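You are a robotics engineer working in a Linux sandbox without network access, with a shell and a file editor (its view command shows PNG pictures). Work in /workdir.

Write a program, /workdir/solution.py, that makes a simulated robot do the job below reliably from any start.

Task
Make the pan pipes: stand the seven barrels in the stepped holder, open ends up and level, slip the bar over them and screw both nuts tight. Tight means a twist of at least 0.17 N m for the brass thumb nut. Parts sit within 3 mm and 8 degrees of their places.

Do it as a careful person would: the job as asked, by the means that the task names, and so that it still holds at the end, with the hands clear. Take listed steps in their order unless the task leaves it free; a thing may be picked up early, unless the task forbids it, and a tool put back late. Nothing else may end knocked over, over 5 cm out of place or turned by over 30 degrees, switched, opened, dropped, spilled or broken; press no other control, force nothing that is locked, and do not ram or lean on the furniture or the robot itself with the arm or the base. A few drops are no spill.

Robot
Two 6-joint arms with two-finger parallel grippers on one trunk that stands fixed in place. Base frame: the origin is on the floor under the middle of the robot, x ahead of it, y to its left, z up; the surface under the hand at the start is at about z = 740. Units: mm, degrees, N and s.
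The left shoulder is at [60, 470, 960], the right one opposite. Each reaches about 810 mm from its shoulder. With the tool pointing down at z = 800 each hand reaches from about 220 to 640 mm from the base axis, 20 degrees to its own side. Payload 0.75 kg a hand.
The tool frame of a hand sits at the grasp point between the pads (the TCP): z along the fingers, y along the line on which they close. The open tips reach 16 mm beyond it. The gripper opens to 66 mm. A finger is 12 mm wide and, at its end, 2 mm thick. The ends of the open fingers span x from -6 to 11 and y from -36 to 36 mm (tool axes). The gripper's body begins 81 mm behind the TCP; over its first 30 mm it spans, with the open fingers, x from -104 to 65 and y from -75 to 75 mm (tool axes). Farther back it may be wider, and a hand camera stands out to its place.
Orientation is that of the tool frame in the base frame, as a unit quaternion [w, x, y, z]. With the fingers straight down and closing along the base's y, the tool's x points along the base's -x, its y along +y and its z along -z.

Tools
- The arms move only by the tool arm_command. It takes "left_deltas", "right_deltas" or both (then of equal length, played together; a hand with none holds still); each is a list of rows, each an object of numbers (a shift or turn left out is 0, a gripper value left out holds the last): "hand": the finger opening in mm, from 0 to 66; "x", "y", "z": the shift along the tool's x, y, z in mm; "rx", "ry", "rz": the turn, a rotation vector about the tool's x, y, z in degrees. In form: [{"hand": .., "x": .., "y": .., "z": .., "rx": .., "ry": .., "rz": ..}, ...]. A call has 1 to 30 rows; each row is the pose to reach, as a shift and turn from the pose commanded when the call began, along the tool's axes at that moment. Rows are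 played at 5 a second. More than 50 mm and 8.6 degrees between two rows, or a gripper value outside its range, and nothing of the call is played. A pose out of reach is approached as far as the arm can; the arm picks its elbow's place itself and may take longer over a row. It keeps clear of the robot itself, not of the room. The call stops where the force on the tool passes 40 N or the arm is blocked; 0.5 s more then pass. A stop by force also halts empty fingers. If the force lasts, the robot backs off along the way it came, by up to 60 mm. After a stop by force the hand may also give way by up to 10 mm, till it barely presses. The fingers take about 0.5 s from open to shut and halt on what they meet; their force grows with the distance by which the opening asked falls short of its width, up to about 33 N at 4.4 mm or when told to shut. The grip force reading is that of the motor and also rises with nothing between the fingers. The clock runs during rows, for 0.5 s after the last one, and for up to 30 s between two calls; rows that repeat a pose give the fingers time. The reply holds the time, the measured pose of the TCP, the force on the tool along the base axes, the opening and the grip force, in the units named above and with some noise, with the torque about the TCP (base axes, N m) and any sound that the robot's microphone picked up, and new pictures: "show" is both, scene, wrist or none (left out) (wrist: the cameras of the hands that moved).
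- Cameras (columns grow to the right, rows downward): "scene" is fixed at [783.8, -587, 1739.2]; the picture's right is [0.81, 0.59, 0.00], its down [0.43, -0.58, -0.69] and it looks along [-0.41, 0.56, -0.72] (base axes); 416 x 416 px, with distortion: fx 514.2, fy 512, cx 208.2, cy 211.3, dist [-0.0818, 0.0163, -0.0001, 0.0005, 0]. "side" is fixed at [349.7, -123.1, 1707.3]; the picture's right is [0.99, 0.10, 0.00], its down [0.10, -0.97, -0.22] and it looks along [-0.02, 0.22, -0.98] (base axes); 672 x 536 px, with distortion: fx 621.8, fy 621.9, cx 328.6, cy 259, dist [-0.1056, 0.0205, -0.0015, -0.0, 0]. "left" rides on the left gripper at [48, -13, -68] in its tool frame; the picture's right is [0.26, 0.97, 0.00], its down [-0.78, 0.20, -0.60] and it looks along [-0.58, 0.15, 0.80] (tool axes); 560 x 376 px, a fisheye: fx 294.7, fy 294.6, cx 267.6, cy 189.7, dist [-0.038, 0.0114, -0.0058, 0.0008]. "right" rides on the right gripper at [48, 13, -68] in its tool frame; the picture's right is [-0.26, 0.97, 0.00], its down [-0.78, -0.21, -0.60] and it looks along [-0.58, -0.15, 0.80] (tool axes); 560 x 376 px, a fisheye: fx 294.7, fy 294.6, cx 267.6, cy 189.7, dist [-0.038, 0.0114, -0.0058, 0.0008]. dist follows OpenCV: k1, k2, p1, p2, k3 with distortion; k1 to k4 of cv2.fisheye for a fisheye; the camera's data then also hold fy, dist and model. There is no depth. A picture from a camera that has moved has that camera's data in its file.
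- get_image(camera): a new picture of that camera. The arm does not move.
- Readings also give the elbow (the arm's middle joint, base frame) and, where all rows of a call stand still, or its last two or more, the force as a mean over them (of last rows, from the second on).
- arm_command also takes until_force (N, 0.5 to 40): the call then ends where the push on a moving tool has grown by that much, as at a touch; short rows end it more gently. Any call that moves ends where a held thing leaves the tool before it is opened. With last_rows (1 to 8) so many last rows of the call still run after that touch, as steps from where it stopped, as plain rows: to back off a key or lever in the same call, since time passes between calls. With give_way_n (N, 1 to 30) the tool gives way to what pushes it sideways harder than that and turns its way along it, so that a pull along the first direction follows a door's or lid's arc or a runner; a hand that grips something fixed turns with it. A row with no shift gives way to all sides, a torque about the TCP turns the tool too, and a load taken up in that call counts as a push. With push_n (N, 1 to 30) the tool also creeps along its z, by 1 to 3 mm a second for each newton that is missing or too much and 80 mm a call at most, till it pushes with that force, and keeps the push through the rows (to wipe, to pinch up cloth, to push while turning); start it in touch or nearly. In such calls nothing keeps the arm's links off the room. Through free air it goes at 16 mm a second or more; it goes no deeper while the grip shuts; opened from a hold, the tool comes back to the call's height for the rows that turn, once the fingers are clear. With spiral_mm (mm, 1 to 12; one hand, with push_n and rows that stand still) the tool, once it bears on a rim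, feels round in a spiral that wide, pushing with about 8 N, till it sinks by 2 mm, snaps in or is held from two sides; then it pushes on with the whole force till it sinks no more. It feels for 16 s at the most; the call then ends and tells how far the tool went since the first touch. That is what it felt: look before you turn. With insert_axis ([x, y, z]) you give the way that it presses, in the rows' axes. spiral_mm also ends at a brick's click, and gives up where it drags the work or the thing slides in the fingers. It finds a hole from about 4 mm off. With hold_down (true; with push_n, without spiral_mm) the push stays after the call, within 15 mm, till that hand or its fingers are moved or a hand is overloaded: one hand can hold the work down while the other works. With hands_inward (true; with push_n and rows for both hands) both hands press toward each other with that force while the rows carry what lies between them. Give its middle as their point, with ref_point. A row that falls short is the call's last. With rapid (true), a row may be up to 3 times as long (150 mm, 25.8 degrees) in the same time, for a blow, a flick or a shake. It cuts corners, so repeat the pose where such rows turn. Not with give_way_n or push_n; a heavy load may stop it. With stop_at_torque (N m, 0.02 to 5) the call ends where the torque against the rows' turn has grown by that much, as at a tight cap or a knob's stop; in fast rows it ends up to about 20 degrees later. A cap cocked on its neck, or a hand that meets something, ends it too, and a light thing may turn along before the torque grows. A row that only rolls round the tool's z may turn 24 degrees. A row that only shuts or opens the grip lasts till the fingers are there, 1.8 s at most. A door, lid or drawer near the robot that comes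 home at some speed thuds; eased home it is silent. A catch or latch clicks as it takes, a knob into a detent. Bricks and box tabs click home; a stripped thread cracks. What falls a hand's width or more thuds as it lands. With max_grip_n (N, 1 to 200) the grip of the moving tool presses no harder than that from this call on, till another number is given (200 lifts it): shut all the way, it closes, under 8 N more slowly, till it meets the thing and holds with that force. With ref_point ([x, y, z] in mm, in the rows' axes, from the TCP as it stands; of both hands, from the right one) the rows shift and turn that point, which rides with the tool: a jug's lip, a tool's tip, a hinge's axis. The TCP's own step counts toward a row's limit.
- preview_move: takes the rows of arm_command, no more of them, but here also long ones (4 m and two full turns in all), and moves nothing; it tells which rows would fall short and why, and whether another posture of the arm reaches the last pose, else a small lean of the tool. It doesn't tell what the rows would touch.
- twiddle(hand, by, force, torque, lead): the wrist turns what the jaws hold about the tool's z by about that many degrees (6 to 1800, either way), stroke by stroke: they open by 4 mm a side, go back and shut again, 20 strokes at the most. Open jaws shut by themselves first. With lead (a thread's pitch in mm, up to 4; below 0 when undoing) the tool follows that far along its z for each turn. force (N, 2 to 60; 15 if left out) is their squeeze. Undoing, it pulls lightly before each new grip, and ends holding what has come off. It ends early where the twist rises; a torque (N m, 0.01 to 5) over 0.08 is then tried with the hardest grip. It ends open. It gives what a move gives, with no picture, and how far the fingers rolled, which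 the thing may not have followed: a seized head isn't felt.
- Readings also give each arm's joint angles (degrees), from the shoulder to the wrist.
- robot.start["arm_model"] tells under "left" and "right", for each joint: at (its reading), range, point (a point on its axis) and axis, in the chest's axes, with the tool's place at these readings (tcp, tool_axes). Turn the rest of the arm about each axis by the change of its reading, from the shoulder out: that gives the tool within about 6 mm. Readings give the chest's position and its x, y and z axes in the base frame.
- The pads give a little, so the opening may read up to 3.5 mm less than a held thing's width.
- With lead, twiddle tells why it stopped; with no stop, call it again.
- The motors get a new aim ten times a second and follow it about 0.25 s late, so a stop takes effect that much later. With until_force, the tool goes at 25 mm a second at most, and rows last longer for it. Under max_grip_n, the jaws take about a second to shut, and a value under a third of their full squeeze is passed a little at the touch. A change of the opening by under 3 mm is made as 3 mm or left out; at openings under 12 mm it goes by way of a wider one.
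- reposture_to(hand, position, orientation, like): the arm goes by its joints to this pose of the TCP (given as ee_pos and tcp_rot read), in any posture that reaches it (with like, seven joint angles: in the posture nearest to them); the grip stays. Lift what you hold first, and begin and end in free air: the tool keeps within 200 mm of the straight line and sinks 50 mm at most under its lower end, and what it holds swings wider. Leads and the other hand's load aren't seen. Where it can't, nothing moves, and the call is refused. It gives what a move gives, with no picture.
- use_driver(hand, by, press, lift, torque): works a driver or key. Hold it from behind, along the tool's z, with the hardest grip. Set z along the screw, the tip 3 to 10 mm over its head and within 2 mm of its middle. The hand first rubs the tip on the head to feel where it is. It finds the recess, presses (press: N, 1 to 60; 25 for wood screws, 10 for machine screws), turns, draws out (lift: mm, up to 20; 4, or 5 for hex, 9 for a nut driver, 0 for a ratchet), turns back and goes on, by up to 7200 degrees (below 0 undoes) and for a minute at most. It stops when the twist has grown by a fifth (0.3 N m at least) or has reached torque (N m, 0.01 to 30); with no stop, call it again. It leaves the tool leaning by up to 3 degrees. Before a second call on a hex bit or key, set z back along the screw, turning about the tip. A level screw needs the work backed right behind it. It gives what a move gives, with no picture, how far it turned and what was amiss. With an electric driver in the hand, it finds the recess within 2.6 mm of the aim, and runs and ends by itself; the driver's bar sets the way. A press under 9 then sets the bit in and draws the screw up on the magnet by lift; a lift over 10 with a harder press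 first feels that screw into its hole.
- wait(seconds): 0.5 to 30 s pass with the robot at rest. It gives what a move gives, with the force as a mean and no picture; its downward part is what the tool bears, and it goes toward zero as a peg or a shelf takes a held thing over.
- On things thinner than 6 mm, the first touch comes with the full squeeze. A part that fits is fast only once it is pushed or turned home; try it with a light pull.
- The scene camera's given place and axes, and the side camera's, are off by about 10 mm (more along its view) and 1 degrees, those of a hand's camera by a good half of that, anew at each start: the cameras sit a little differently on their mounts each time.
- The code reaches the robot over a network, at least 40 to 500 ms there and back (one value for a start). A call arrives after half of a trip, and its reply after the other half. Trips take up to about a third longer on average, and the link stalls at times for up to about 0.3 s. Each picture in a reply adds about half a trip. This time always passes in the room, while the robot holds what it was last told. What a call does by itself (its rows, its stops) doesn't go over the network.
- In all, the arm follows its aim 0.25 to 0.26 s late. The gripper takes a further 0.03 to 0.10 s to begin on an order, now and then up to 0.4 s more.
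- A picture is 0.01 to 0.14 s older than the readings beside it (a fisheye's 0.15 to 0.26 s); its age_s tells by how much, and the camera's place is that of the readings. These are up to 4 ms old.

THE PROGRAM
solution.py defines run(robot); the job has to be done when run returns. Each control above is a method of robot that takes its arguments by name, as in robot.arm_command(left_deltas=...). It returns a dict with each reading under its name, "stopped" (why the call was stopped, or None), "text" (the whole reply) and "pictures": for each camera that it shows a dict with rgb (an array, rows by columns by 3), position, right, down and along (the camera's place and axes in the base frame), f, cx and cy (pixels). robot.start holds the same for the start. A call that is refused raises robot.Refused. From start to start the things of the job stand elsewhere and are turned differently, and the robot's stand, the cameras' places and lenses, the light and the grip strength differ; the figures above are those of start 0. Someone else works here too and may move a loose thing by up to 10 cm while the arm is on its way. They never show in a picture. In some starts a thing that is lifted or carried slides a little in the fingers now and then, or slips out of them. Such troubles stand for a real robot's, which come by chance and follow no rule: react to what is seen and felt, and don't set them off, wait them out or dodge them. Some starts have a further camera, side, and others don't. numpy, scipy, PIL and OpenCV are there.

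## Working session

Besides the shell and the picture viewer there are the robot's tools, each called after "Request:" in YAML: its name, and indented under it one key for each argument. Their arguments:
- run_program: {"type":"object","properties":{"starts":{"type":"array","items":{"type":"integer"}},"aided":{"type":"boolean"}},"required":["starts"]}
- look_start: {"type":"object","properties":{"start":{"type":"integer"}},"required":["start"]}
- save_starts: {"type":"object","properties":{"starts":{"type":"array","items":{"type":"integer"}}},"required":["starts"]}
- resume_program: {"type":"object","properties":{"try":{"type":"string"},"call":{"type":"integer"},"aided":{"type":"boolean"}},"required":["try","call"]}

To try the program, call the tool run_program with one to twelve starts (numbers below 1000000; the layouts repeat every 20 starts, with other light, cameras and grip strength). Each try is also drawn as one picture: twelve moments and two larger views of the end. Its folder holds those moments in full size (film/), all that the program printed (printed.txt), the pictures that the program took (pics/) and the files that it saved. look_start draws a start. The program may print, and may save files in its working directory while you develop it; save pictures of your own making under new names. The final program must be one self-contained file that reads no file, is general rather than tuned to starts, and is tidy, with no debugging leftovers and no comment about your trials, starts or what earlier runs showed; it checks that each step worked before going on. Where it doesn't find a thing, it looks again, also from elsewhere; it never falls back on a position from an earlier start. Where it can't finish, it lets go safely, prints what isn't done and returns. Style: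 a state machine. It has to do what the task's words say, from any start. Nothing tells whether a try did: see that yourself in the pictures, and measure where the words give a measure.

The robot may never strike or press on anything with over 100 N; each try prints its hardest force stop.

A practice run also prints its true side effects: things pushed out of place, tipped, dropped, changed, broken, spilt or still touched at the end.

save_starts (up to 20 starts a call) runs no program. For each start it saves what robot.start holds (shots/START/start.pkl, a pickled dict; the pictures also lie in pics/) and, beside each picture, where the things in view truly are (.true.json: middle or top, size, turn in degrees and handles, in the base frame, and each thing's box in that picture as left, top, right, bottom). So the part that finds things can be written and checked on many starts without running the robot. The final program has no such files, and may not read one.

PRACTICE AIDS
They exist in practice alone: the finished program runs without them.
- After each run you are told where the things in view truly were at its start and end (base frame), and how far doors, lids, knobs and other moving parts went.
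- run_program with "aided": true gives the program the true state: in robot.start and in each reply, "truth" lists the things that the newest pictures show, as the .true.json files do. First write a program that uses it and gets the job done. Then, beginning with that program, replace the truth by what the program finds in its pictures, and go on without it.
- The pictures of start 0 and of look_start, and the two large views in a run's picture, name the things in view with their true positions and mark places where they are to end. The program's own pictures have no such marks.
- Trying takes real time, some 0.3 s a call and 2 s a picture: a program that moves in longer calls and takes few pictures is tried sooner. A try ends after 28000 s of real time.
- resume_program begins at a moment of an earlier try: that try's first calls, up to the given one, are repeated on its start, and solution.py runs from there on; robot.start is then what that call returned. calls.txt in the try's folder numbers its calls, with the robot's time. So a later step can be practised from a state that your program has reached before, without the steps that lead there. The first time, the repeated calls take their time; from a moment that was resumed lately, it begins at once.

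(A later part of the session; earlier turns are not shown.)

```bash
cd /workdir && cat src/track.py src/world.py
```

```text
# ---------------------------------------------------------------- finding modelled edges in pictures

PAINT = {'table': (188, 188, 153), 'board': (86, 115, 128), 'ply': (157, 154, 117), 'block': (128, 110, 79),
         'bar': (137, 114, 88), 'hole': (38, 34, 22), 'steel': (150, 155, 160), 'label': (205, 215, 212),
         'finger': (42, 46, 44), 'brass': (150, 135, 48), 'pink': (165, 110, 138), 'purple': (100, 72, 143),
         'blue': (58, 85, 150), 'green': (54, 130, 76), 'yellow': (160, 148, 44), 'orange': (165, 105, 39),
         'red': (140, 57, 47)}
PAINTS = list(PAINT)
SHADES = np.log(np.array(list(PAINT.values()), float) + 8)
GLOSSY = PAINTS.index('pink')


class Solid:
    """A convex piece: a prism given by the corners of its two ends, or a cylinder along z."""

    def __init__(self, paint, corners=None, centre=None, radius=0, half=0, traced=True):
        self.paint, self.traced = PAINTS.index(paint), traced
        self.round = corners is None
        if self.round:
            self.centre, self.radius, self.half = np.array(centre, float), radius, half
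            self.reach = math.hypot(radius, half)
            turns = np.arange(16) * math.pi / 8
            self.corners = self.centre + [(radius * math.cos(a), radius * math.sin(a), z)
                                          for z in (-half, half) for a in turns]
            return
        self.corners = np.array(corners, float)
        self.centre = self.corners.mean(0)
        self.reach = np.linalg.norm(self.corners - self.centre, axis=1).max()
        n = len(self.corners) // 2
        ring = [(i, (i + 1) % n) for i in range(n)]
        self.links = np.array(ring + [(a + n, b + n) for a, b in ring] + [(i, i + n) for i in range(n)])
        a, b, c = self.corners[np.array([(0, 1, 2), (n, n + 1, n + 2)] + [(i, j, j + n) for i, j in ring]).T]
        normals = unit(np.cross(b - a, c - a))
        self.normals = normals * np.sign(((a - self.centre) * normals).sum(1))[:, None]
        self.offsets = (a * self.normals).sum(1)

    def hit(self, eye, rays):
        """Distance at which each ray enters the solid; inf where it misses."""
        if self.round:
            o = eye - self.centre
            a = np.maximum((rays[:, :2] ** 2).sum(1), 1e-12)
            b = rays[:, :2] @ o[:2]
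            disc = b * b - a * (o[:2] @ o[:2] - self.radius ** 2)
            root = np.sqrt(np.maximum(disc, 0))
            caps = (np.array([-self.half, self.half]) - o[2]) / (rays[:, 2:] + 1e-12)
            near = np.maximum((-b - root) / a, caps.min(1))
            far = np.where(disc > 0, np.minimum((-b + root) / a, caps.max(1)), -np.inf)
        else:
            slope = rays @ self.normals.T + 1e-12
            at = (self.offsets - self.normals @ eye) / slope
            near, far = np.where(slope < 0, at, -np.inf).max(1), np.where(slope > 0, at, np.inf).min(1)
        return np.where((near < far) & (near > 0), near, np.inf)

    def outline(self, eye, pitch):
        """Points and directions along the edges, about pitch radians apart as seen from eye.

        The sheen of a glossy tube blurs its flanks inward, so these points are numbered in opposite pairs.
        """
        step = max(pitch * np.linalg.norm(self.centre - eye), .5)
        points, tangents, pairs, ends = [], [], [], []
        if self.round:
            n = max(12, int(4 * math.pi * self.radius / step))
            turns = (np.arange(n) + .5) * 2 * math.pi / n
            ring = np.stack([np.cos(turns), np.sin(turns), 0 * turns], 1)
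            for z in [self.half] if self.half < .1 else [self.half, -self.half]:
                points.append(self.centre + ring * self.radius + [0, 0, z])
                tangents.append(np.cross(UP, ring))
                pairs.append(np.zeros(n, int))
            o = eye - self.centre
            if math.hypot(o[0], o[1]) > self.radius * 1.05 and self.half >= .1:
                for side in (-1, 1):
                    a = math.atan2(o[1], o[0]) + side * math.acos(self.radius / math.hypot(o[0], o[1]))
                    p = self.centre + self.radius * np.array([math.cos(a), math.sin(a), 0])
                    ends.append((p - UP * self.half, p + UP * self.half))
        else:
            ends = self.corners[self.links]
        for a, b in ends:
            n = max(1, min(48, int(np.linalg.norm(b - a) / step + 1e-6)))
            points.append(a + ((np.arange(n) + .5) / n)[:, None] * (b - a))
            tangents.append(np.tile(unit(b - a), (n, 1)))
            pairs.append(np.arange(1, n + 1) * (self.paint >= GLOSSY))
        return np.vstack(points), np.vstack(tangents), np.concatenate(pairs)


def box(paint, xs, ys, zs, traced=True):
    ring = [(xs[0], ys[0]), (xs[1], ys[0]), (xs[1], ys[1]), (xs[0], ys[1])]
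    return Solid(paint, [(x, y, z) for z in zs for x, y in ring], traced=traced)


def cylinder(paint, x, y, zs, radius, traced=True):
    return Solid(paint, centre=(x, y, (zs[0] + zs[1]) / 2), radius=radius, half=(zs[1] - zs[0]) / 2, traced=traced)


def opening(x, y, z, radius, traced=True):
    return cylinder('hole', x, y, (z - .03, z + .03), radius, traced)


def cast(parts, rays):
    """Depth, paint and part index of the first thing on each camera ray. A part is (pose in the camera, solids)."""
    depth, paint, owner = np.full(len(rays), np.inf), np.zeros(len(rays), int), np.full(len(rays), -1)
    for index, (pose, solids) in enumerate(parts):
        eye, local = inv(pose)[:3, 3], rays @ pose[:3, :3]
        for solid in solids:
            way = solid.centre - eye
            gap = way @ way - solid.reach ** 2
            near = np.flatnonzero(local @ way > math.sqrt(gap)) if gap > 0 else np.arange(len(rays))
            if len(near):
                at = solid.hit(eye, local[near])
                first = at < depth[near]
                near = near[first]
                depth[near], paint[near], owner[near] = at[first], solid.paint, index
    return depth, paint, owner


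def sample(image, pixels):
    if not pixels.size:
        return np.zeros(pixels.shape[:-1] + image.shape[2:])
    flat = pixels.reshape(len(pixels), -1, 2).astype(np.float32)
    values = cv2.remap(image, flat[..., 0], flat[..., 1], cv2.INTER_LINEAR, borderMode=cv2.BORDER_REPLICATE)
    return values.reshape(pixels.shape[:-1] + image.shape[2:])


class Edges:
    """Visible edge points of some parts, with the colour step to be expected across each."""

    def __init__(self, view, parts, wanted, pitch):
        found = [(np.zeros((0, 3)), np.zeros((0, 3)), np.zeros(0, int), np.zeros(0, int))]
        for index in wanted:
            pose, solids = parts[index]
            for solid in solids:
                if solid.traced:
                    p, t, pair = solid.outline(inv(pose)[:3, 3], pitch)
                    found.append((apply(pose, p), t @ pose[:3, :3].T, np.full(len(p), index),
                                  np.where(pair, pair + 50 * index, 0)))
        self.point, tangent, self.owner, self.pair = (np.concatenate(a) for a in zip(*found))
        self.pixel = view.project(self.point)
        self.normal = unit(view.project(self.point + tangent * .1) - self.pixel)[:, ::-1] * [1, -1]
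        self.keep(view.sees(self.point))
        self.keep(cast(parts, unit(self.point))[0] > np.linalg.norm(self.point, axis=1) - 1.5)
        across = self.pixel[:, None] + self.normal[:, None] * np.array([-3, -.6, .6, 3])[:, None]
        _, paint, owner = (a.reshape(-1, 4) for a in cast(parts, view.rays(across.reshape(-1, 2))))
        self.paints = paint[:, 1:3]
        self.dark = np.isin(self.paints, [PAINTS.index('hole'), PAINTS.index('finger')]).any(1) & (self.pair == 0)
        step = SHADES[paint[:, 1]] - SHADES[paint[:, 2]]
        self.weights = unit(step - np.where(self.dark, 0, .85 + .15 * (self.pair > 0))[:, None] * step.mean(1)[:, None])
        self.contrast = (step * self.weights).sum(1)
        outer, outer_owner = paint[:, [0, 3]], owner[:, [0, 3]]
        rim = (outer == PAINTS.index('hole')) & (outer_owner == owner[:, 1:3]) & (self.paints >= GLOSSY)
        clean = ((outer == self.paints) | rim).all(1)
        own = (owner[:, 1:3] == self.owner[:, None]).any(1)
        self.keep(clean & own & (self.contrast > .2) & (paint != PAINTS.index('steel')).all(1))
        self.keep((self.pair == 0) | (np.bincount(self.pair, minlength=1)[self.pair] == 2))

    def keep(self, which):
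        for name, values in vars(self).items():
            setattr(self, name, values[which])

    def paired(self, values):
        """These values, with those of each pair of points replaced by their mean."""
        sums = np.zeros((self.pair.max() + 1,) + values.shape[1:])
        np.add.at(sums, self.pair, values)
        return np.where((self.pair > 0).reshape((-1,) + (1,) * (values.ndim - 1)), sums[self.pair] / 2, values)

    def search(self, view, reach):
        """Offset along each normal of the matching step within about reach pixels, and whether there is one."""
        soft = self.pair > 0
        reach = reach + 1.5 * soft
        steps = np.arange(-math.ceil(reach.max()) - 4, math.ceil(reach.max()) + 4.01, .5)
        lines = self.pixel[:, None] + self.normal[:, None] * steps[:, None]
        side = self.normal[:, None, ::-1] * [1.3, -1.3]
        colours = sum(sample(view.rgb, lines + k * side) for k in (-1, 0, 1)) / 3
        shade = (np.log(colours + 8) * self.weights[:, None]).sum(2)
        drop = np.where(soft[:, None], shade[:, 3:-13] - shade[:, 13:-3], shade[:, 5:-11] - shade[:, 11:-5])
        drop /= self.contrast[:, None]
        rows, away = np.arange(len(drop)), abs(steps[8:-8]) / reach[:, None]
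        best = (np.minimum(drop, 1 + .1 * drop) * np.exp(-.35 * away ** 2) * (away <= 1)).argmax(1)
        found = (drop[rows, best] > .25) & (abs(steps[best + 8]) < reach - .5)
        near = colours[rows[:, None], best[:, None] + np.arange(17)]
        change = near[:, 2:4].sum(1) - near[:, -4:-2].sum(1)
        mix = (near * (change - soft[:, None] * change.mean(1, keepdims=True))[:, None]).sum(2)
        slope = (mix[:, :-2] - mix[:, 2:]) * (abs(np.arange(-7, 8)) <= 5 + 2 * soft[:, None])
        slope = np.maximum(slope - .4 * slope.max(1, keepdims=True), 0) + 1e-9
        offset = steps[best + 8] + slope @ np.arange(-3.5, 3.6, .5) / slope.sum(1)
        return self.paired(offset), self.paired(found * 1.0) == 1

    def slopes(self, view):
        """How each point's offset along its normal changes with a shift and turn in the camera's frame."""
        moved = view.project(self.point[:, None] + np.eye(3) * .01) - self.pixel[:, None]
        slopes = (moved * self.normal[:, None]).sum(2) / .01
        return self.paired(np.hstack([slopes, np.cross(self.point, slopes)]))

    def best_of(self, view, steps):
        """Of some shifts and turns in the camera's frame, the one that lays the edges best on the picture."""
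        shade, scores = cv2.GaussianBlur(np.log(view.rgb + 8), (0, 0), 2), []
        for some in np.array_split(steps, len(steps) // 400 + 1):
            pixels = view.project(self.point @ rot(some[:, 3:]).transpose(0, 2, 1) + some[:, None, :3])
            drop = sample(shade, pixels - self.normal * 4) - sample(shade, pixels + self.normal * 4)
            scores.append(np.clip((drop * self.weights).sum(2) / self.contrast, -.6, .6).mean(1))
        return steps[np.concatenate(scores).argmax()]


# ---------------------------------------------------------------- what is known, and how well

def spread(shift, turn):
    """Standard errors of a pose: shifts in mm and turns in degrees, each one number or three."""
    return np.r_[np.ones(3) * shift, np.ones(3) * turn * DEG]


def grid(*axes):
    return np.array(list(itertools.product(*axes)), float)


class Node:
    """An uncertain pose (in the board's frame, or the tool frame of the arm that carries it) or six joint offsets."""

    def __init__(self, slot, pose, solids=(), arm=None):
        self.slot, self.pose, self.solids, self.arm, self.known = slot, pose, solids, arm, True


class World:
    """One Kalman filter over the board, the parts, the arms' joint offsets and the hand cameras' mounts."""

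    def __init__(self):
        self.nodes, self.cov, self.parts = [], np.zeros((0, 0)), {}
        self.site = self.add(shifted(z=TABLE_Z), spread(0, 0))
        self.add_part('board', np.eye(4), board_solids(), spread(0, 0))
        self.add_part('holder', shifted(*HOLDER_AT), holder_solids(), spread((1, 1, .1), (.1, .1, .5)))
        self.add_part('bar', shifted(*BAR_AT), bar_solids(), spread((2, 2, .1), (.1, .1, 1)))
        for name, (_, x, y) in BARRELS.items():
            self.add_part(name, shifted(x, y, BOARD_TOP), barrel_solids(name), spread((.5, .5, .1), 1))
        for name, y in NUTS.items():
            self.add_part(name, shifted(0, 2.5 * y, BOARD_TOP), nut_solids(), spread(0, 0))
            self.parts[name].known = False

    def add(self, pose, errors, solids=(), arm=None):
        node = Node(slice(len(self.cov), len(self.cov) + 6), pose, solids, arm)
        self.nodes.append(node)
        self.cov = np.pad(self.cov, (0, 6))
        self.loosen(node, errors)
        return node

    def add_part(self, name, pose, solids, errors):
        self.parts[name] = self.add(pose, errors, solids)

    def loosen(self, node, errors, about=None):
        """Allow for further errors, in the node's own axes or about another frame given like its pose."""
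        lever = np.eye(6) if about is None else adjoint(inv(node.pose) @ about)
        self.cov[node.slot, node.slot] += lever * np.square(errors) @ lever.T

    def put(self, node, pose, errors, arm=None, about=None):
        """Forget all about a node and give it a new pose."""
        node.pose, node.arm, node.known = pose, arm, True
        self.cov[node.slot], self.cov[:, node.slot] = 0, 0
        self.loosen(node, errors, about)

    def pose_of(self, name):
        part = self.parts[name]
        return part.arm.tool() @ part.pose if part.arm else part.pose

    def save(self):
        return [node.pose for node in self.nodes], self.cov.copy()

    def restore(self, state):
        for node, pose in zip(self.nodes, state[0]):
            node.pose = pose
        self.cov = state[1].copy()

    def scene(self, arm):
        """What this arm's camera has before it: names, poses in the camera with solids, and their Jacobians."""
        eye = inv(arm.mount.pose)
        pose, jacobian = arm.chain.forward(arm.q + arm.bias.pose)
        hand = eye @ inv(arm.slack.pose)
        site = hand @ inv(pose) @ self.site.pose
        carried, resting = np.zeros((2, 6, len(self.cov)))
        carried[:, arm.mount.slot] = resting[:, arm.mount.slot] = -np.eye(6)
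        resting[:, arm.slack.slot], resting[:, self.site.slot] = -adjoint(eye), adjoint(site)
        resting[:, arm.bias.slot] = -adjoint(hand @ frame(pose[:3, :3].T)) @ jacobian
        names, parts, jacobians = ['fingers'], [(eye, finger_solids(arm.width))], [carried]
        for name, part in self.parts.items():
            if part.known and part.arm in (arm, None):
                names.append(name)
                parts.append(((eye if part.arm else site) @ part.pose, part.solids))
                jacobians.append((carried if part.arm else resting).copy())
                jacobians[-1][:, part.slot] = adjoint(parts[-1][0])
        return names, parts, np.array(jacobians)

    def edges(self, arm, view, wanted, pitch=.016):
        names, parts, jacobians = self.scene(arm)
        edges = Edges(view, parts, [i for i, name in enumerate(names) if name in wanted], pitch)
        return names, edges, jacobians

    def shift(self, step):
        for node in self.nodes:
            node.pose = node.pose + step[node.slot] if node.pose.ndim == 1 else node.pose @ twist(step[node.slot])

    def snap(self, arm, view, wanted, steps):
        """A coarse start for fit: take the best of some steps of the named parts in the camera's frame."""
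        names, edges, jacobians = self.edges(arm, view, wanted, .025)
        if len(edges.point) > 10:
            h = jacobians[names.index(wanted[0])]
            gain = self.cov @ h.T @ np.linalg.inv(h @ self.cov @ h.T + np.diag(spread(.2, .05) ** 2))
            self.shift(gain @ edges.best_of(view, steps))

    def fit(self, arm, view, wanted, rounds=3):
        """Draw the named parts' edges onto the picture. Tells for each how many there are and what share matches."""
        moved, size = np.zeros(len(self.cov)), np.eye(len(self.cov))
        for remaining in range(rounds, -1, -1):
            names, edges, jacobians = self.edges(arm, view, wanted)
            if len(edges.point) < 10:
                return {}
            slopes = np.einsum('ni,nij->nj', edges.slopes(view), jacobians[edges.owner])
            doubt = np.sqrt(((slopes @ self.cov) * slopes).sum(1))
            reach = 3 + np.minimum(2.5 * doubt, 11) * (remaining / rounds) ** 2
            offset, found = edges.search(view, reach)
            step = 0 * moved
            for k in range(7):
                scale = np.maximum(reach * .6 * .7 ** k, reach * .2)
                weight = found / (1 + ((offset - slopes @ step) / scale) ** 2) ** 2 / .8 ** 2
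                normal = size + self.cov @ slopes.T @ (slopes * weight[:, None])
                step = np.linalg.solve(normal, self.cov @ (slopes.T @ (weight * offset)) - moved)
            self.shift(step)
            moved += step
        self.cov = np.linalg.solve(normal, self.cov)
        self.cov = (self.cov + self.cov.T) / 2
        good = found & (abs(offset - slopes @ step) < 1)
        return {names[i]: (np.sum(edges.owner == i), good[edges.owner == i].mean()) for i in set(edges.owner)}

    def observe(self, arm, view, wanted, rounds=3):
        """Learn from a hand picture. Returns the parts that it confirms and those that it refutes."""
        self.put(arm.slack, np.eye(4), spread(.5, .1))
        self.loosen(arm.bias, .03 * DEG + .002 * abs(arm.q - arm.q_seen))
        arm.q_seen = arm.q
        for name in wanted:
            if name not in ('fingers', 'board'):
                part = self.parts[name]
                if part.arm:
                    self.loosen(part, spread((.1, .03, .3), (.1, .5, .1)), shifted(3, 0, 10))
                else:
                    self.loosen(part, spread((.2, .2, .05), .05))
        before, refuted = self.save(), set()
        while True:
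            marks = self.fit(arm, view, set(wanted) - refuted, rounds)
            poor = {name for name, (count, share) in marks.items() if count >= 12 and share < .5}
            if not poor:
                return {name for name, (count, _) in marks.items() if count >= 12}, refuted
            self.restore(before)
            refuted |= poor
```

```bash
cd /workdir && cat src/blob.py src/plan.py
```

```text
# ---------------------------------------------------------------- finding a loose part by its colour

TONE_AXES = unit([[1, -1, 0], [1, 1, -2], [1, 1, 1]])
TONES = SHADES @ TONE_AXES.T


class Sight:
    """A hand picture, its camera's pose, the known things before it, and the part that is sought."""

    def __init__(self, view, camera, parts, piece):
        self.view, self.camera, self.parts, self.piece = view, camera, parts, piece

    def shows(self, points):
        points = apply(inv(self.camera), points)
        distances = np.linalg.norm(points, axis=1)
        return self.view.sees(points) & (distances < 420) & (cast(self.parts, unit(points))[0] > distances)

    def patch(self, middle, spare=14):
        point = apply(inv(self.camera), middle)
        half = 1.15 * self.view.focus[0] * math.atan((self.piece.radius + spare) / np.linalg.norm(point))
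        return Patch(self, self.view.project(point) - half, (2 * half, 2 * half), half / (28 if self.piece.small else 50))

    def spots(self):
        """Places where enough of the part's paint shows."""
        patch, spots = Patch(self, np.zeros(2), self.view.rgb.shape[1::-1], 2), []
        mask = (patch.evidence > .4).reshape(patch.pixels.shape[:2]).astype(np.uint8)
        mask = cv2.morphologyEx(cv2.morphologyEx(mask, cv2.MORPH_OPEN, np.ones((2, 2))), cv2.MORPH_CLOSE, np.ones((5, 5)))
        count, labels = cv2.connectedComponents(mask)
        for label in range(1, count):
            inside = labels.ravel() == label
            ray = self.camera[:3, :3] @ unit(patch.rays[inside].mean(0))
            if ray[2] < -.3:
                distance = min(np.median(patch.depth[inside]), -self.camera[2, 3] / ray[2]) + 8 / ray[2]
                if inside.sum() * (2 * distance / self.view.focus[0]) ** 2 > 8 * self.piece.radius:
                    spots.append(self.camera[:3, 3] + ray * distance)
        return spots


class Patch:
    """Some pixels of a sight, and how far each speaks for the part's paint rather than for the known things there."""

    def __init__(self, sight, corner, size, stride):
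        view, self.camera, self.solids = sight.view, sight.camera, sight.piece.solids
        self.pixels = corner + np.stack(np.meshgrid(*[np.arange(0, n, stride) for n in size]), -1)
        self.rays = view.rays(self.pixels.reshape(-1, 2))
        self.depth, behind, _ = cast(sight.parts, self.rays)
        tones = np.log(sample(cv2.GaussianBlur(view.rgb, (0, 0), .8), self.pixels).reshape(-1, 3) + 8) @ TONE_AXES.T
        hue, expected, own = tones[:, :2], TONES[behind, :2], TONES[self.solids[0].paint, :2]
        plain = np.linalg.norm(hue - expected, axis=1) < .1
        if plain.sum() > 100:
            hue = hue - np.median((hue - expected)[plain], 0)
        misfits = [np.linalg.norm(hue - paint * np.clip((hue * paint).sum(-1) / (paint ** 2).sum(-1), .7, 1.3)[:, None], axis=1)
                   for paint in (expected, own)]
        self.usable = view.sees(self.rays * 100) & ~np.isin(behind, [PAINTS.index('steel'), PAINTS.index('finger')])
        self.evidence = (np.minimum(misfits[0], .15) - np.minimum(misfits[1], .15)) / .15 * self.usable
        sure = self.evidence > .5
        self.dark = np.clip(2 * (np.median(tones[sure, 2]) - tones[:, 2]) - 1.5, -1, 1) if sure.any() else 0 * sure

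    def score(self, pose):
        """The share of the patch that speaks for this pose, and the share that the part would cover."""
        depth, paint, _ = cast([(inv(self.camera) @ pose, self.solids)], self.rays)
        shown = (depth < self.depth + 3) & self.usable
        hole = shown & (paint == PAINTS.index('hole'))
        return np.array([self.evidence[shown].sum() + 2 * self.dark[hole].sum(), shown.sum()]) / len(shown)


def climb(score, pose, pivot, moves, size):
    """Improve a pose by ever smaller tries of some shifts and turns about the point pivot of its own frame."""
    best = score(pose)
    while size > .25:
        start = best
        for move in np.vstack([moves, -moves]) * size:
            about = frame(None, apply(pose, pivot))
            trial = about @ twist(move) @ inv(about) @ pose
            value = score(trial)
            if value > best:
                best, pose = value, trial
        if best == start:
            size /= 2
    return best, pose


def meeting_point(eyes, points):
    """The point nearest to the lines from these eyes through these points."""
    across = [np.eye(3) - .99 * np.outer(ray, ray) for ray in unit(np.subtract(points, eyes))]
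    return np.linalg.solve(sum(across), sum(a @ point for a, point in zip(across, points)))


def resting_pose(sights, spot, terrain, berths):
    """The pose at rest that explains these sights best, and how well. It may also sit in one of the berths."""
    piece = sights[0].piece
    patches = [sight.patch(spot) for sight in sights]

    def gap(pose):
        corners = apply(pose, piece.corners)
        return (corners[:, 2] - terrain.under(corners)).min()

    def score(pose, supported=False):
        evidence, cover = sum(patch.score(pose) for patch in patches)
        return evidence if supported else evidence - .02 * min(abs(gap(pose)), 8) * cover

    moves = np.diag([1, 1, 1] + [1 / piece.radius] * 3)
    poses = [frame(turn, spot) @ shifted(*-piece.middle) for turn in piece.attitudes]
    fits = [(1.06 * score(pose, True), pose) for pose in berths]
    for pose in poses[:2] + sorted(poses[2:], key=score)[-5:]:
        fits.append(climb(score, pose, piece.middle, moves, 4))
        if abs(math.sin(2 * tilt_of(pose))) < .01:
            value, level = climb(score, shifted(z=-gap(pose)) @ pose, piece.middle, moves[[0, 1, 5]], 4)
            fits.append((1.06 * value, level))
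    pose = max(fits, key=lambda fit: fit[0])[1]
    evidence, cover = sum(patch.score(pose) for patch in patches)
    return pose, evidence / (cover + 1e-6)


# ---------------------------------------------------------------- choosing hand poses

SAFE_Z = 146.0
MARGINS = (1, 4, 8)
PAD = np.array([3.6, 0, 12.5])
BASE_SLAB = box('steel', (-200, 185), (-700, 700), (740, 845))
ROLLS = np.array([yawed(angle) for angle in np.radians(np.arange(0, 360, 15))])


def hand_pose(place, azimuth, tilt=0.0):
    """Fingers down, the camera on the side away from azimuth; with tilt they point toward azimuth."""
    return yawed(azimuth, place) @ frame(rot([0, -tilt, 0]) @ np.diag([-1.0, 1, -1]))


def hand_outline(width):
    """Points on the hand in the tool frame, each with the index of the margin that it keeps."""
    groups = [grid((-22, 2, 26), np.linspace(-76, 76, 9), (-79, -101), [2]),
              grid((-45, -65, -85, -104), (-22, 0, 22), [-98], [2]), grid([-116], (-22, 0, 22), [-120], [2]),
              grid((-35, 0, 35), (-35, 0, 35), np.arange(-120, -240, -28), [2])]
    groups += [grid([x], (-25, 0, 25), [z], [2]) for x, z in ((42, -62), (56, -66), (66, -82), (65, -108))]
    for z in (15.4, 10, 4, -3, -11, -20, -30, -42, -55, -68):
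        low, high, inner, outer = (np.interp(-z, (-15.4, 25, 50), ends) for ends in
                                   ((-1.4, -16, -25), (8.6, 16.2, 28), (0, 4, 4), (1.6, 20.5, 25)))
        ys = np.outer((-1, 1), width / 2 + np.array([inner, outer])).ravel()
        groups.append(grid(np.linspace(low, high, 4), ys, [z], [int(z < 0)]))
    points = np.vstack(groups)
    return points[:, :3], points[:, 3].astype(int)


def along_axis(axis, place):
    """A frame with this z axis and a level y axis."""
    side = unit(np.cross(UP, axis)) if abs(axis[2]) < .99999 else np.array([0, 1.0, 0])
    return frame(np.stack([np.cross(side, axis), side, axis], 1), place)


class Piece:
    """How a part is held and where it belongs. A grip is a tool pose in the part's frame, with a cost."""

    def __init__(self, solids, seat, lead_in, width, grips, homes, drops=(0,), symmetric=True, steepest=90):
        self.solids, self.seat, self.lead_in, self.width, self.symmetric = solids, seat, lead_in, width, symmetric
        self.grips, self.grip_costs = (np.array(column) for column in zip(*grips))
        self.homes, self.drops, self.steepest = homes, drops, steepest
        self.rolls = ROLLS if symmetric else ROLLS[:1]
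        self.corners = np.vstack([solid.corners for solid in solids])
        self.middle = (self.corners.min(0) + self.corners.max(0)) / 2
        self.radius = np.linalg.norm(self.corners - self.middle, axis=1).max()
        self.opening, self.parted, self.small = width + 16, width + 8, bool(self.radius < 20)
        headings = range(0, 360, 15) if symmetric else range(-90, 90, 10)
        angles = [(0, 0), (0, 180 * symmetric)] + list(itertools.product(headings, (45, 90, 135) if symmetric else (0, 90)))
        self.attitudes = Rotation.from_euler('ZY', angles, degrees=True).as_matrix()

    def bottom(self, pose):
        return apply(pose, self.corners)[:, 2].min()

    def pinched(self, pose):
        """This pose in the tool frame as the pads set it right: square to them and midway between them."""
        on_axis = np.array([0, 0, apply(inv(pose), PAD)[2]])
        if self.symmetric:
            axis = unit(pose[:3, 2] * (1, 0, 1))
            turn = np.stack([np.cross((0, 1, 0), axis), (0, 1, 0), axis], 1)
        else:
            turn = rot(np.cross(pose[:3, 0], (0, np.sign(pose[1, 0]), 0))) @ pose[:3, :3]
        return frame(turn, apply(pose, on_axis) * (1, 0, 1)) @ shifted(*-on_axis)

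    def resting(self, axis, place):
        """Its pose with this axis, its middle over place and its lowest point at that height."""
        pose = along_axis(axis, place) @ shifted(*-self.middle)
        return shifted(z=place[2] - self.bottom(pose)) @ pose


def all_pieces():
    pieces = {}
    for name in reversed(BARRELS):
        length, x, y = BARRELS[name]
        grips = [(hand_pose((0, 0, length - below), 0, tilt * DEG) @ shifted(-PAD[0], 0, -8), cost)
                 for below, cost in ((12, 0), (6, .4)) for tilt in range(-130, 131, 10)]
        pieces[name] = Piece(barrel_solids(name), shifted(*hole_mouth(name) - UP * HOLE_DEPTH), HOLE_DEPTH, 12, grips,
                             [(shifted(x, y, BOARD_TOP), 'fit', SOCKET_TOP - BOARD_TOP)], (2, 9, 16))
    grips = [(hand_pose((0, 0, z), azimuth * DEG, tilt * DEG) @ shifted(*-PAD), cost)
             for z, cost in ((3.5, 0), (5.5, .2)) for azimuth in (-90, 90) for tilt in range(-35, 36, 5)]
    pieces['bar'] = Piece(bar_solids(), shifted(z=POST_TOP), 27, 27.6, grips, [(shifted(*BAR_AT), 'lay')], symmetric=False)
    grips = [(hand_pose((0, 0, z), 0, tilt * DEG) @ shifted(*-PAD), cost)
             for z, cost in ((5, 0), (7, .1), (9, .2)) for tilt in range(-180, 180, 10)]
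    for name, y in NUTS.items():
        pieces[name] = Piece(nut_solids(), shifted(0, y, STUD_TOP - 6), 6, 23.7, grips, [], steepest=36)
    return pieces


PIECES = all_pieces()


class Terrain:
    """The heights of all that stands about, in cells of a millimetre. give loosens the margins of a plan."""

    HALF = 700

    def __init__(self, world, without=None, give=0):
        self.give = give
        tops = [apply(inv(world.site.pose), BASE_SLAB.corners)]
        for name, part in world.parts.items():
            if part.known and not part.arm and name != without:
                tops += [apply(part.pose, solid.corners) for solid in part.solids]
        self.heights = np.zeros((2 * self.HALF, 2 * self.HALF), np.uint8)
        for corners in sorted(tops, key=lambda corners: corners[:, 2].max()):
            outline = cv2.convexHull(np.rint(corners[:, :2] + self.HALF).astype(np.int32))
            cv2.fillConvexPoly(self.heights, outline, round(corners[:, 2].max()))
        discs = [cv2.getStructuringElement(cv2.MORPH_ELLIPSE, (2 * m + 3, 2 * m + 3)) for m in MARGINS]
        self.padded = np.array([cv2.dilate(self.heights, disc) + m for disc, m in zip(discs, MARGINS)])

    def cells(self, points):
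        cells = np.clip(np.rint(points[..., :2] + self.HALF).astype(int), 0, 2 * self.HALF - 1)
        return cells[..., 1], cells[..., 0]

    def under(self, points):
        return self.heights[self.cells(points)]

    def clearance(self, tools, width):
        """For each tool pose, the hand's least height over the padded terrain and its lowest point."""
        points, margins = hand_outline(width)
        points = points @ tools[:, :3, :3].transpose(0, 2, 1) + tools[:, None, :3, 3]
        return (points[..., 2] - self.padded[(margins, *self.cells(points))]).min(1), points[..., 2].min(1)

    def rate(self, arm, tools, width, load_bottom=np.inf):
        """The cost of bringing the hand straight down to each of these poses; inf where that can't be done."""
        cost = arm.strain(tools, 2 * self.give)
        reached = np.isfinite(cost)
        tools = tools[reached]
        clearance, lowest = self.clearance(tools, width)
        raised = tools.copy()
        raised[:, 2, 3] += np.maximum(SAFE_Z - np.minimum(lowest, load_bottom), 0)
        leaning = (np.arccos(np.clip(-tools[:, 2, 2], -1, 1)) / (45 * DEG)) ** 2 + 10 * tools[:, 2, 1] ** 2
        cost[reached] += np.where(clearance < -self.give, np.inf, .5 * arm.strain(raised, 2 * self.give) + leaning)
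        cost[reached] += np.maximum(-clearance, 0)
        return cost

    def free_spots(self, radius):
        """Level places on the board with this much room round them, spread out."""
        room = cv2.distanceTransform((self.heights == BOARD_TOP).astype(np.uint8), cv2.DIST_L2, 5)
        places, spots = grid(range(-100, 101, 10), range(-250, 251, 10), [BOARD_TOP]), []
        for place in places[np.argsort(-room[self.cells(places)])]:
            if room[self.cells(place)] >= radius and all(np.linalg.norm(place - spot) > 70 for spot in spots):
                spots.append(place)
        return spots[:8]


class Berth:
    """A pose at which a part is taken or let go, and the cheapest way to have it there for each arm and grip.

    Its kind is take, lay (on a level place) or fit (into something, the last lead_in mm of the way).
    """

    def __init__(self, terrain, arms, piece, grips, pose, kind, lead_in=0):
        self.pose, self.lead_in, self.final = pose, lead_in, False
        if kind == 'fit':
            ways = [(shifted(z=drop) @ roll, drop / 25) for drop in piece.drops for roll in piece.rolls
                    if drop <= max(lead_in - 8, 0)]
        else:
            leans = (0, -14, 14) if kind == 'lay' and piece.small else (0,)
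            ways = [(roll @ frame(rot([0, lean * DEG, 0]), piece.middle) @ shifted(*-piece.middle), abs(lean) / 20)
                    for lean in leans for roll in piece.rolls]
        poses, extra = (np.array(column) for column in zip(*ways))
        poses = pose @ poses
        if kind == 'lay':
            poses[:, 2, 3] += [piece.bottom(pose) - piece.bottom(way) for way in poses]
        tools = (poses @ grips[:, None]).reshape(-1, 4, 4)
        width = piece.opening if kind == 'take' else piece.parted
        costs = np.array([terrain.rate(arm, tools, width, piece.bottom(pose)) for arm in arms])
        steepest = (piece.steepest if kind == 'fit' else 53) + 3 * terrain.give
        costs[:, -tools[:, 2, 2] < math.cos(steepest * DEG)] = np.inf
        costs = costs.reshape(len(arms), len(grips), len(ways)) + extra
        self.costs, self.ways = costs.min(2), (inv(pose) @ poses)[costs.argmin(2)]


def rests(terrain, piece):
    """Where and how a part may be set down for a new grip."""
    axes = [roll[:3, 0] for roll in ROLLS[::3]] + [UP] * piece.small if piece.symmetric else []
    poses = [piece.resting(axis, spot) for spot in terrain.free_spots(22) for axis in axes]
    return piece.homes + [(pose, 'lay') for pose in poses if (terrain.under(apply(pose, piece.corners)) == BOARD_TOP).all()]


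def route(terrain, arms, piece, seat, start, holder=None, onward=True):
    """The first move on the cheapest way to the seat, by way of rests if need be; without onward, just to a rest.

    start is the part's pose: at rest, or in the tool frame of the arm holder. Returns the arm, its tool pose in the
    frame of start, the berth to go to and the part's pose in the berth's frame.
    """
    def berth(*place, grips=piece.grips):
        return Berth(terrain, arms, piece, grips, *place)

    if holder:
        grips, first = inv(start)[None], np.array([[0 if arm is holder else np.inf] for arm in arms])
    else:
        take = berth(start, 'take')
        grips, first = piece.grips, take.costs + piece.grip_costs
    places, to_go = [(seat, 'fit', piece.lead_in)], np.array([0 if onward else np.inf])
    puts = [berth(*places[0], grips=grips)]
    if np.isinf(first + puts[0].costs + to_go).all():
        places += rests(terrain, piece)
        puts += [berth(*place, grips=grips) for place in places[1:]]
        takes = [berth(place[0], 'take').costs + piece.grip_costs for place in places[1:]]
        later = [berth(*place) for place in places] if holder else puts
        moves = np.array([[(costs + put.costs).min() + 10 for put in later] for costs in takes]).reshape(-1, len(places))
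        to_go = np.r_[to_go, np.full(len(takes), 100 if holder else np.inf)]
        for _ in range(3):
            to_go[1:] = np.minimum(to_go[1:], (moves + to_go).min(1))
    costs = np.array([first + put.costs + rest for put, rest in zip(puts, to_go)])
    if np.isinf(costs).all():
        raise Trouble('no grip takes it there')
    put, arm, grip = np.unravel_index(costs.argmin(), costs.shape)
    puts[put].final = put == 0
    return arms[arm], grips[grip] if holder else take.ways[arm, grip] @ grips[grip], puts[put], puts[put].ways[arm, grip]


def longest_stroke(terrain, arms, piece, seated):
    """The arm, the tilt and the falling azimuths of the longest clockwise turn that can be given to a nut."""
    azimuths, best = np.radians(np.arange(360, -360, -4)), (0, None, None, None)
    for arm, tilt in itertools.product(arms, np.radians([0, 8, -8, 14, -14, 20, -20, 26, -26, 32, -32])):
        tools = np.array([turning_pose(seated, azimuth, tilt) for azimuth in azimuths])
        free, roomy = (np.isfinite(terrain.rate(arm, tools, width)) for width in (piece.width, piece.parted))
        runs = np.cumsum(~free)
        for run in set(runs[roomy]):
            first, last = np.flatnonzero(roomy & (runs == run))[[0, -1]]
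            worth = (last - first) / (1 + abs(tilt) / (20 * DEG))
            if worth > best[0]:
                best = (worth, arm, tilt, azimuths[first:last + 1])
    if best[0] < 3:
        raise Trouble('no hand has room to turn it')
    return best[1:]


def turning_pose(place, azimuth, tilt):
    return hand_pose(place + 5 * UP + 4 * abs(math.sin(tilt)) * UP, azimuth, tilt) @ shifted(*-PAD)


def viewpoint(terrain, arms, target, scenery, avoid=(), floor=SAFE_Z):
    """The arm and the tool pose, no lower than floor, that show a point best, and not from the directions in avoid."""
    best = (np.inf, None, None)
    for arm in arms:
        tools = np.array([hand_pose((0, 0, 0), azimuth * DEG, tilt * DEG)
                          for azimuth in range(0, 360, 15) for tilt in (-30, -15, 0, 15, 30, 45)])
        sights = tools[:, :3, :3] @ unit(arm.mount.pose[:3, 2] + (0, 0, 1))
        eyes = tools[:, :3, :3] @ arm.mount.pose[:3, 3]
        distances = (floor - terrain.clearance(tools, 66)[1] + eyes[:, 2] - target[2]) / -sights[:, 2]
        distances = np.maximum(distances, 130)
        tools[:, :3, 3] = target - sights * distances[:, None] - eyes
        hidden = cast([(shifted(*-target) @ pose, solids) for pose, solids in scenery], -sights)[0]
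        costs = arm.strain(tools) + distances / 100 + 4 * np.isfinite(hidden) + 6 * (sights[:, 2] + .85) ** 2
        costs += abs(arm.postures(tools) - arm.q).sum(1) * .1
        for sight in avoid:
            costs += 3 * np.exp((sights @ sight - 1) / .15)
        if costs.min() < best[0]:
            best = (costs.min(), arm, tools[costs.argmin()])
    return best[1:]
```

```bash
cd /workdir && cat exp/dev.py exp/lib.py; cat tmp/j1.py; ls runs runs/019_start3
```

```text
import pickle, time, sys, os, traceback
np.set_printoptions(suppress=True,precision=1,linewidth=220)
class Rec:
    """records calls"""
    def __init__(s,robot): s._r=robot; s.start=robot.start; s.Refused=robot.Refused; s.log=[('start',{},robot.start)]; s.base=0; s.t=robot.start['time_s']
    def n(s): return s.base+len(s.log)-1
    def __getattr__(s,name):
        if name.startswith('_'): raise AttributeError(name)
        f=getattr(s._r,name)
        def g(**k):
            o=f(**k); s.log.append((name,k,o)); s.t=o.get('time_s',s.t)
            if 'reach' in o.get('text','') : print('   !reach', s.n(),[l[:200] for l in o['text'].split('\n') if 'reach' in l])
            if o.get('stopped'): print('   !stopped', s.n(), o['stopped'][:120])
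            for key in o:
                if 'sound' in key or 'heard' in key or 'micro' in key: print('   !sound',s.n(),key,o[key])
            return o
        return g
def overlay(world,arm,view,wanted,name,s=2):
    names,E,_=world.edges(arm,view,wanted)
    im=cv2.resize(np.clip((view.rgb[...,::-1]/255)**.8*270,0,255).astype(np.uint8),None,fx=s,fy=s,interpolation=cv2.INTER_CUBIC)
    if len(E.point):
        off,ok=E.search(view,np.full(len(E.point),4.))
        for p,n,o,k in zip(E.pixel,E.normal,off,ok):
            a=tuple(((p+.5)*s-.5).round().astype(int))
            cv2.circle(im,a,1,(0,255,0) if k and abs(o)<.8 else (0,0,255),-1)
    cv2.imwrite(name,im,[cv2.IMWRITE_JPEG_QUALITY,80])
def P(T): return f'{T[:3,3]} z{T[:3,2]*57.3}'
def TH(T): return f'th{math.acos(np.clip(-T[2,2],-1,1))/DEG*(-1 if T[2,0]>0 else 1):.0f} az{math.atan2(-T[0,1],T[1,1])/DEG:.0f}'
_fit=World.fit
def fit(s,arm,view,wanted,rounds=3):
    m=_fit(s,arm,view,wanted,rounds); s.marks=m; s.allmarks={**getattr(s,'allmarks',{}),**m}; return m
World.fit=fit
SNAP=[]; STATES=[]; JOB=[]
def truth_of(job,name):
    tr=job.robot.log[-1][2].get('truth') or []
    b=[t for t in (job.robot.start.get('truth') or [])+tr if 'board' in t['name']]
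    if not b or name is None: return ''
    b=np.array(b[-1]['centre'],float); b[2]=740; key='nut' if 'nut' in name else 'brown bar' if name=='bar' else name+' felt'
    c=apply(job.world.pose_of(name),PIECES[name].middle); ts=[t for t in tr if key in t['name']]
    if not ts: return ''
    t=min(ts,key=lambda t:np.linalg.norm(np.array(t['centre'])-b-c)); return f"| est-true {c-(np.array(t['centre'])-b)} tilt {tilt_of(job.world.pose_of(name))/DEG:.0f}/{t['tilt']}"
_obs=World.observe
def observe(s,arm,view,wanted,rounds=3):
    a=arm.tool(); s.allmarks={}; b=pickle.dumps((s,arm)); r=_obs(s,arm,view,wanted,rounds); n=arm.robot.n(); d=difference(a,arm.tool()); job=JOB[0]
    SNAP.append(dict(n=n,side=arm.side,name=job.name,wanted=list(wanted),before=b,after=pickle.dumps((s,arm))))
    print(f'  look {n} {arm.side[0]} {TH(arm.tool())} d',d[:3],np.degrees(d[3:]),' '.join(f'{k}:{c}/{v:.2f}' for k,(c,v) in sorted(s.allmarks.items()) if k in('board','holder','fingers',job.name) or v<.7),'REFUTED '+str(r[1]) if r[1] else '',truth_of(job,job.name) if job.name and job.part.known else '')
    overlay(s,arm,view,wanted,f'o{n:04d}_{arm.side}.jpg'); return r
World.observe=observe
_re=Crew.recheck
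def recheck(s,moves,pivot):
    a=s.world.pose_of(s.name); p,g,m=_re(s,moves,pivot); print(f'      recheck gain {g:.3f} match {m:.2f} d',apply(p,pivot)-apply(a,pivot),f'{np.linalg.norm(difference(a,p)[3:])/DEG:.1f}deg', ('hand '+str(apply(inv(s.part.pose),PAD))+' %.1f'%(math.atan2(s.part.pose[0,2],-s.part.pose[2,2])/DEG)) if s.part.arm else P(s.part.pose)); return p,g,m
Crew.recheck=recheck
_rp=resting_pose
def resting_pose(*a):
    t=time.time(); p,m=_rp(*a); print(f'      resting {time.time()-t:.1f}s spot',a[1],'pose',P(p),f'match {m:.2f}'); return p,m
_ease=Arm.ease
def ease(s,*a,**k):
    _ease(s,*a,**k); job=JOB[0]
    if job.holding() and job.berth is not None: print('      ease',s.robot.n(),'gap',job.world.pose_of(job.name)[:3,3]-job.target()[:3,3],'tilt %.1f'%(tilt_of(job.world.pose_of(job.name))/DEG),'F',s.robot.log[-1][2][s.side+'_force'])
Arm.ease=ease
def wrap(name):
    f=getattr(Job,name)
    def g(s,*a,**k):
        print(f'== {name} {s.name} call {s.robot.n()} t {s.robot.t:.0f} real {time.time()-T0:.0f}'); STATES.append(dict(n=s.robot.n(),state=name,job=pickle.dumps(s))); return f(s,*a,**k)
    g.__name__=name; setattr(Job,name,g)
for _n in 'survey choose search pick carry lay insert screw inspect recover give_up leave'.split():
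    if _n!='choose': wrap(_n)
Arm.__getstate__=lambda s:{k:v for k,v in vars(s).items() if k not in('robot','view')}
Job.__getstate__=lambda s:{k:v for k,v in vars(s).items() if k!='robot'}
Node.__getstate__=lambda s:{k:v for k,v in vars(s).items() if k!='solids'}
for _c in [v for v in list(globals().values()) if isinstance(v,type) and v.__module__==__name__]:
    _c.__module__='__main__'; setattr(sys.modules['__main__'],_c.__name__,_c)
def revive(w):
    for n,p in w.parts.items(): p.solids=PIECES[n].solids if n in PIECES else globals()[n+'_solids']()
T0=time.time()
RESUME=None
def run(robot):
    robot=Rec(robot)
    try:
        if RESUME:
            st=[s for s in pickle.load(open(f'/workdir/runs/{RESUME[0]}/states.pkl','rb')) if s['n']==RESUME[1]][-1]
            job=pickle.loads(st['job']); job.robot=robot; robot.base=RESUME[1]; revive(job.world)
            for a in job.arms:
                a.robot=robot
                if a.side in robot.start['pictures']: a.view=View(robot.start['pictures'][a.side])
            JOB.append(job); first=[getattr(job,st['state'])]; survey=job.survey
            job.survey=lambda: first.pop() if first else survey()
            Job.__getstate__=lambda s:{k:v for k,v in vars(s).items() if k not in('robot','survey')}
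        else:
            job=Job(robot); JOB.append(job)
        job.run(); print('END t',robot.t,'calls',robot.n(),'troubles',dict(job.troubles),'real %.0f'%(time.time()-T0))
    except Exception: print(traceback.format_exc())
    finally:
        pickle.dump(robot.log,open('log.pkl','wb')); pickle.dump(SNAP,open('snaps.pkl','wb')); pickle.dump(STATES,open('states.pkl','wb'))
import sys,pickle,os
for f in ('geo','kin','track','kit','world','arm','blob','plan'): exec(open(f'/workdir/src/{f}.py').read())
np.set_printoptions(suppress=True,precision=2,linewidth=200)
import __main__
def load(d):
    L=pickle.load(open(d+'/log.pkl','rb')); S=pickle.load(open(d+'/snaps.pkl','rb'))
    for s in S: s['view']=View(L[s['n']][2]['pictures'][s['side']])
    return L,S
def P(T): return f'{T[:3,3]} z{T[:3,2]*57.3}'
exec(open('/workdir/exp/dev.py').read().split('def overlay')[1].split('_fit=')[0].join(['def overlay','']))
def fresh(b):
    w,a=pickle.loads(b)
    for n,p in w.parts.items():
        p.solids=barrel_solids(n) if n in BARRELS else nut_solids() if 'nut' in n else globals()[n+'_solids']()
    return w,a
_fit=World.fit
def fit(s,*a,**k):
    s.marks=_fit(s,*a,**k); return s.marks
World.fit=fit
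def marks(w): return ' '.join(f'{k}:{c}/{v:.2f}' for k,(c,v) in sorted(w.marks.items()))
exec(open('/workdir/exp/lib.py').read())
def trace(d):
    L=pickle.load(open(f'/workdir/runs/{d}/log.pkl','rb'))
    class R: start=L[0][2]
    w=World(); arms={s:Arm(R,w,s) for s in('left','right')}; out=[]
    for n,(name,k,o) in enumerate(L):
        if name!='arm_command': continue
        s='left' if 'left_deltas' in k else 'right'; a=arms[s]; q0=a.q; A0=a.aim
        poses=[A0@twist(np.array([r['x'],r['y'],r['z'],r['rx']*DEG,r['ry']*DEG,r['rz']*DEG])) for r in k[s+'_deltas']]
        a.read(o); a.aim=poses[-1]
        stopped=bool(o['stopped'] or 'out of reach' in o['text'])
        out.append(dict(n=n,side=s,q0=q0,q=a.q,aims=np.array([a.chain.solve(T) for T in [A0]+poses]),stopped=stopped,F=o[s+'_force'],chain=a.chain,t=o['time_s'],w=a.width))
        if stopped: a.lose_aim()
    return out
if __name__=='__main__' and len(sys.argv)>3:
    for c in trace(sys.argv[1]):
        if int(sys.argv[2])<=c['n']<=int(sys.argv[3]):
            print(c['n'],c['side'][0],len(c['aims'])-1,'daim',(c['aims'][-1]-c['aims'][0])/DEG,'dq',(c['q']-c['q0'])/DEG,'lag',(c['aims'][-1]-c['q'])/DEG,'q',(c['q']/DEG).round())
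runs:
002_start0
003_start5
003_start6
003_start7
004_start5
005_start1
005_start10
005_start2
005_start8
006_start1
007_start1
008_start3
009_start3
010_start3
011_start5
012_start5
013_start5
014_start5
015_start5
016_start5
017_start5
018_start0
018_start11
018_start17
019_start3

runs/019_start3:
calls.txt
film
film.png
log.pkl
o0000_left.jpg
o0001_right.jpg
o0004_right.jpg
o0005_right.jpg
o0007_right.jpg
o0010_left.jpg
o0012_left.jpg
o0014_left.jpg
o0017_left.jpg
o0026_left.jpg
o0027_left.jpg
o0032_left.jpg
o0034_left.jpg
o0039_right.jpg
o0047_right.jpg
o0048_right.jpg
o0054_right.jpg
o0055_right.jpg
o0058_right.jpg
o0060_right.jpg
o0062_right.jpg
o0070_right.jpg
o0071_right.jpg
o0077_right.jpg
o0078_right.jpg
o0084_right.jpg
o0085_right.jpg
o0091_right.jpg
o0092_right.jpg
o0097_right.jpg
o0099_right.jpg
o0103_left.jpg
o0111_left.jpg
o0112_left.jpg
o0118_left.jpg
o0119_left.jpg
o0125_left.jpg
o0126_left.jpg
o0132_left.jpg
o0133_left.jpg
o0138_left.jpg
o0140_left.jpg
o0143_left.jpg
o0151_left.jpg
o0152_left.jpg
o0158_left.jpg
o0159_left.jpg
o0164_left.jpg
o0166_left.jpg
o0168_left.jpg
o0176_left.jpg
o0177_left.jpg
o0182_left.jpg
o0185_left.jpg
o0186_left.jpg
o0192_left.jpg
o0193_left.jpg
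o0199_left.jpg
o0200_left.jpg
o0206_left.jpg
o0207_left.jpg
o0213_left.jpg
o0214_left.jpg
o0220_left.jpg
o0221_left.jpg
o0226_left.jpg
o0228_left.jpg
o0231_right.jpg
o0239_right.jpg
o0240_right.jpg
o0246_right.jpg
o0247_right.jpg
o0252_right.jpg
o0254_right.jpg
o0259_left.jpg
o0266_left.jpg
o0267_left.jpg
o0273_left.jpg
o0274_left.jpg
o0279_left.jpg
o0281_left.jpg
o0283_left.jpg
o0284_left.jpg
o0286_left.jpg
o0287_left.jpg
o0291_left.jpg
o0299_left.jpg
o0300_left.jpg
o0303_left.jpg
o0305_left.jpg
o0307_left.jpg
o0308_left.jpg
o0309_left.jpg
o0311_left.jpg
o0312_left.jpg
pics
printed.txt
snaps.pkl
solution.py
states.pkl
```

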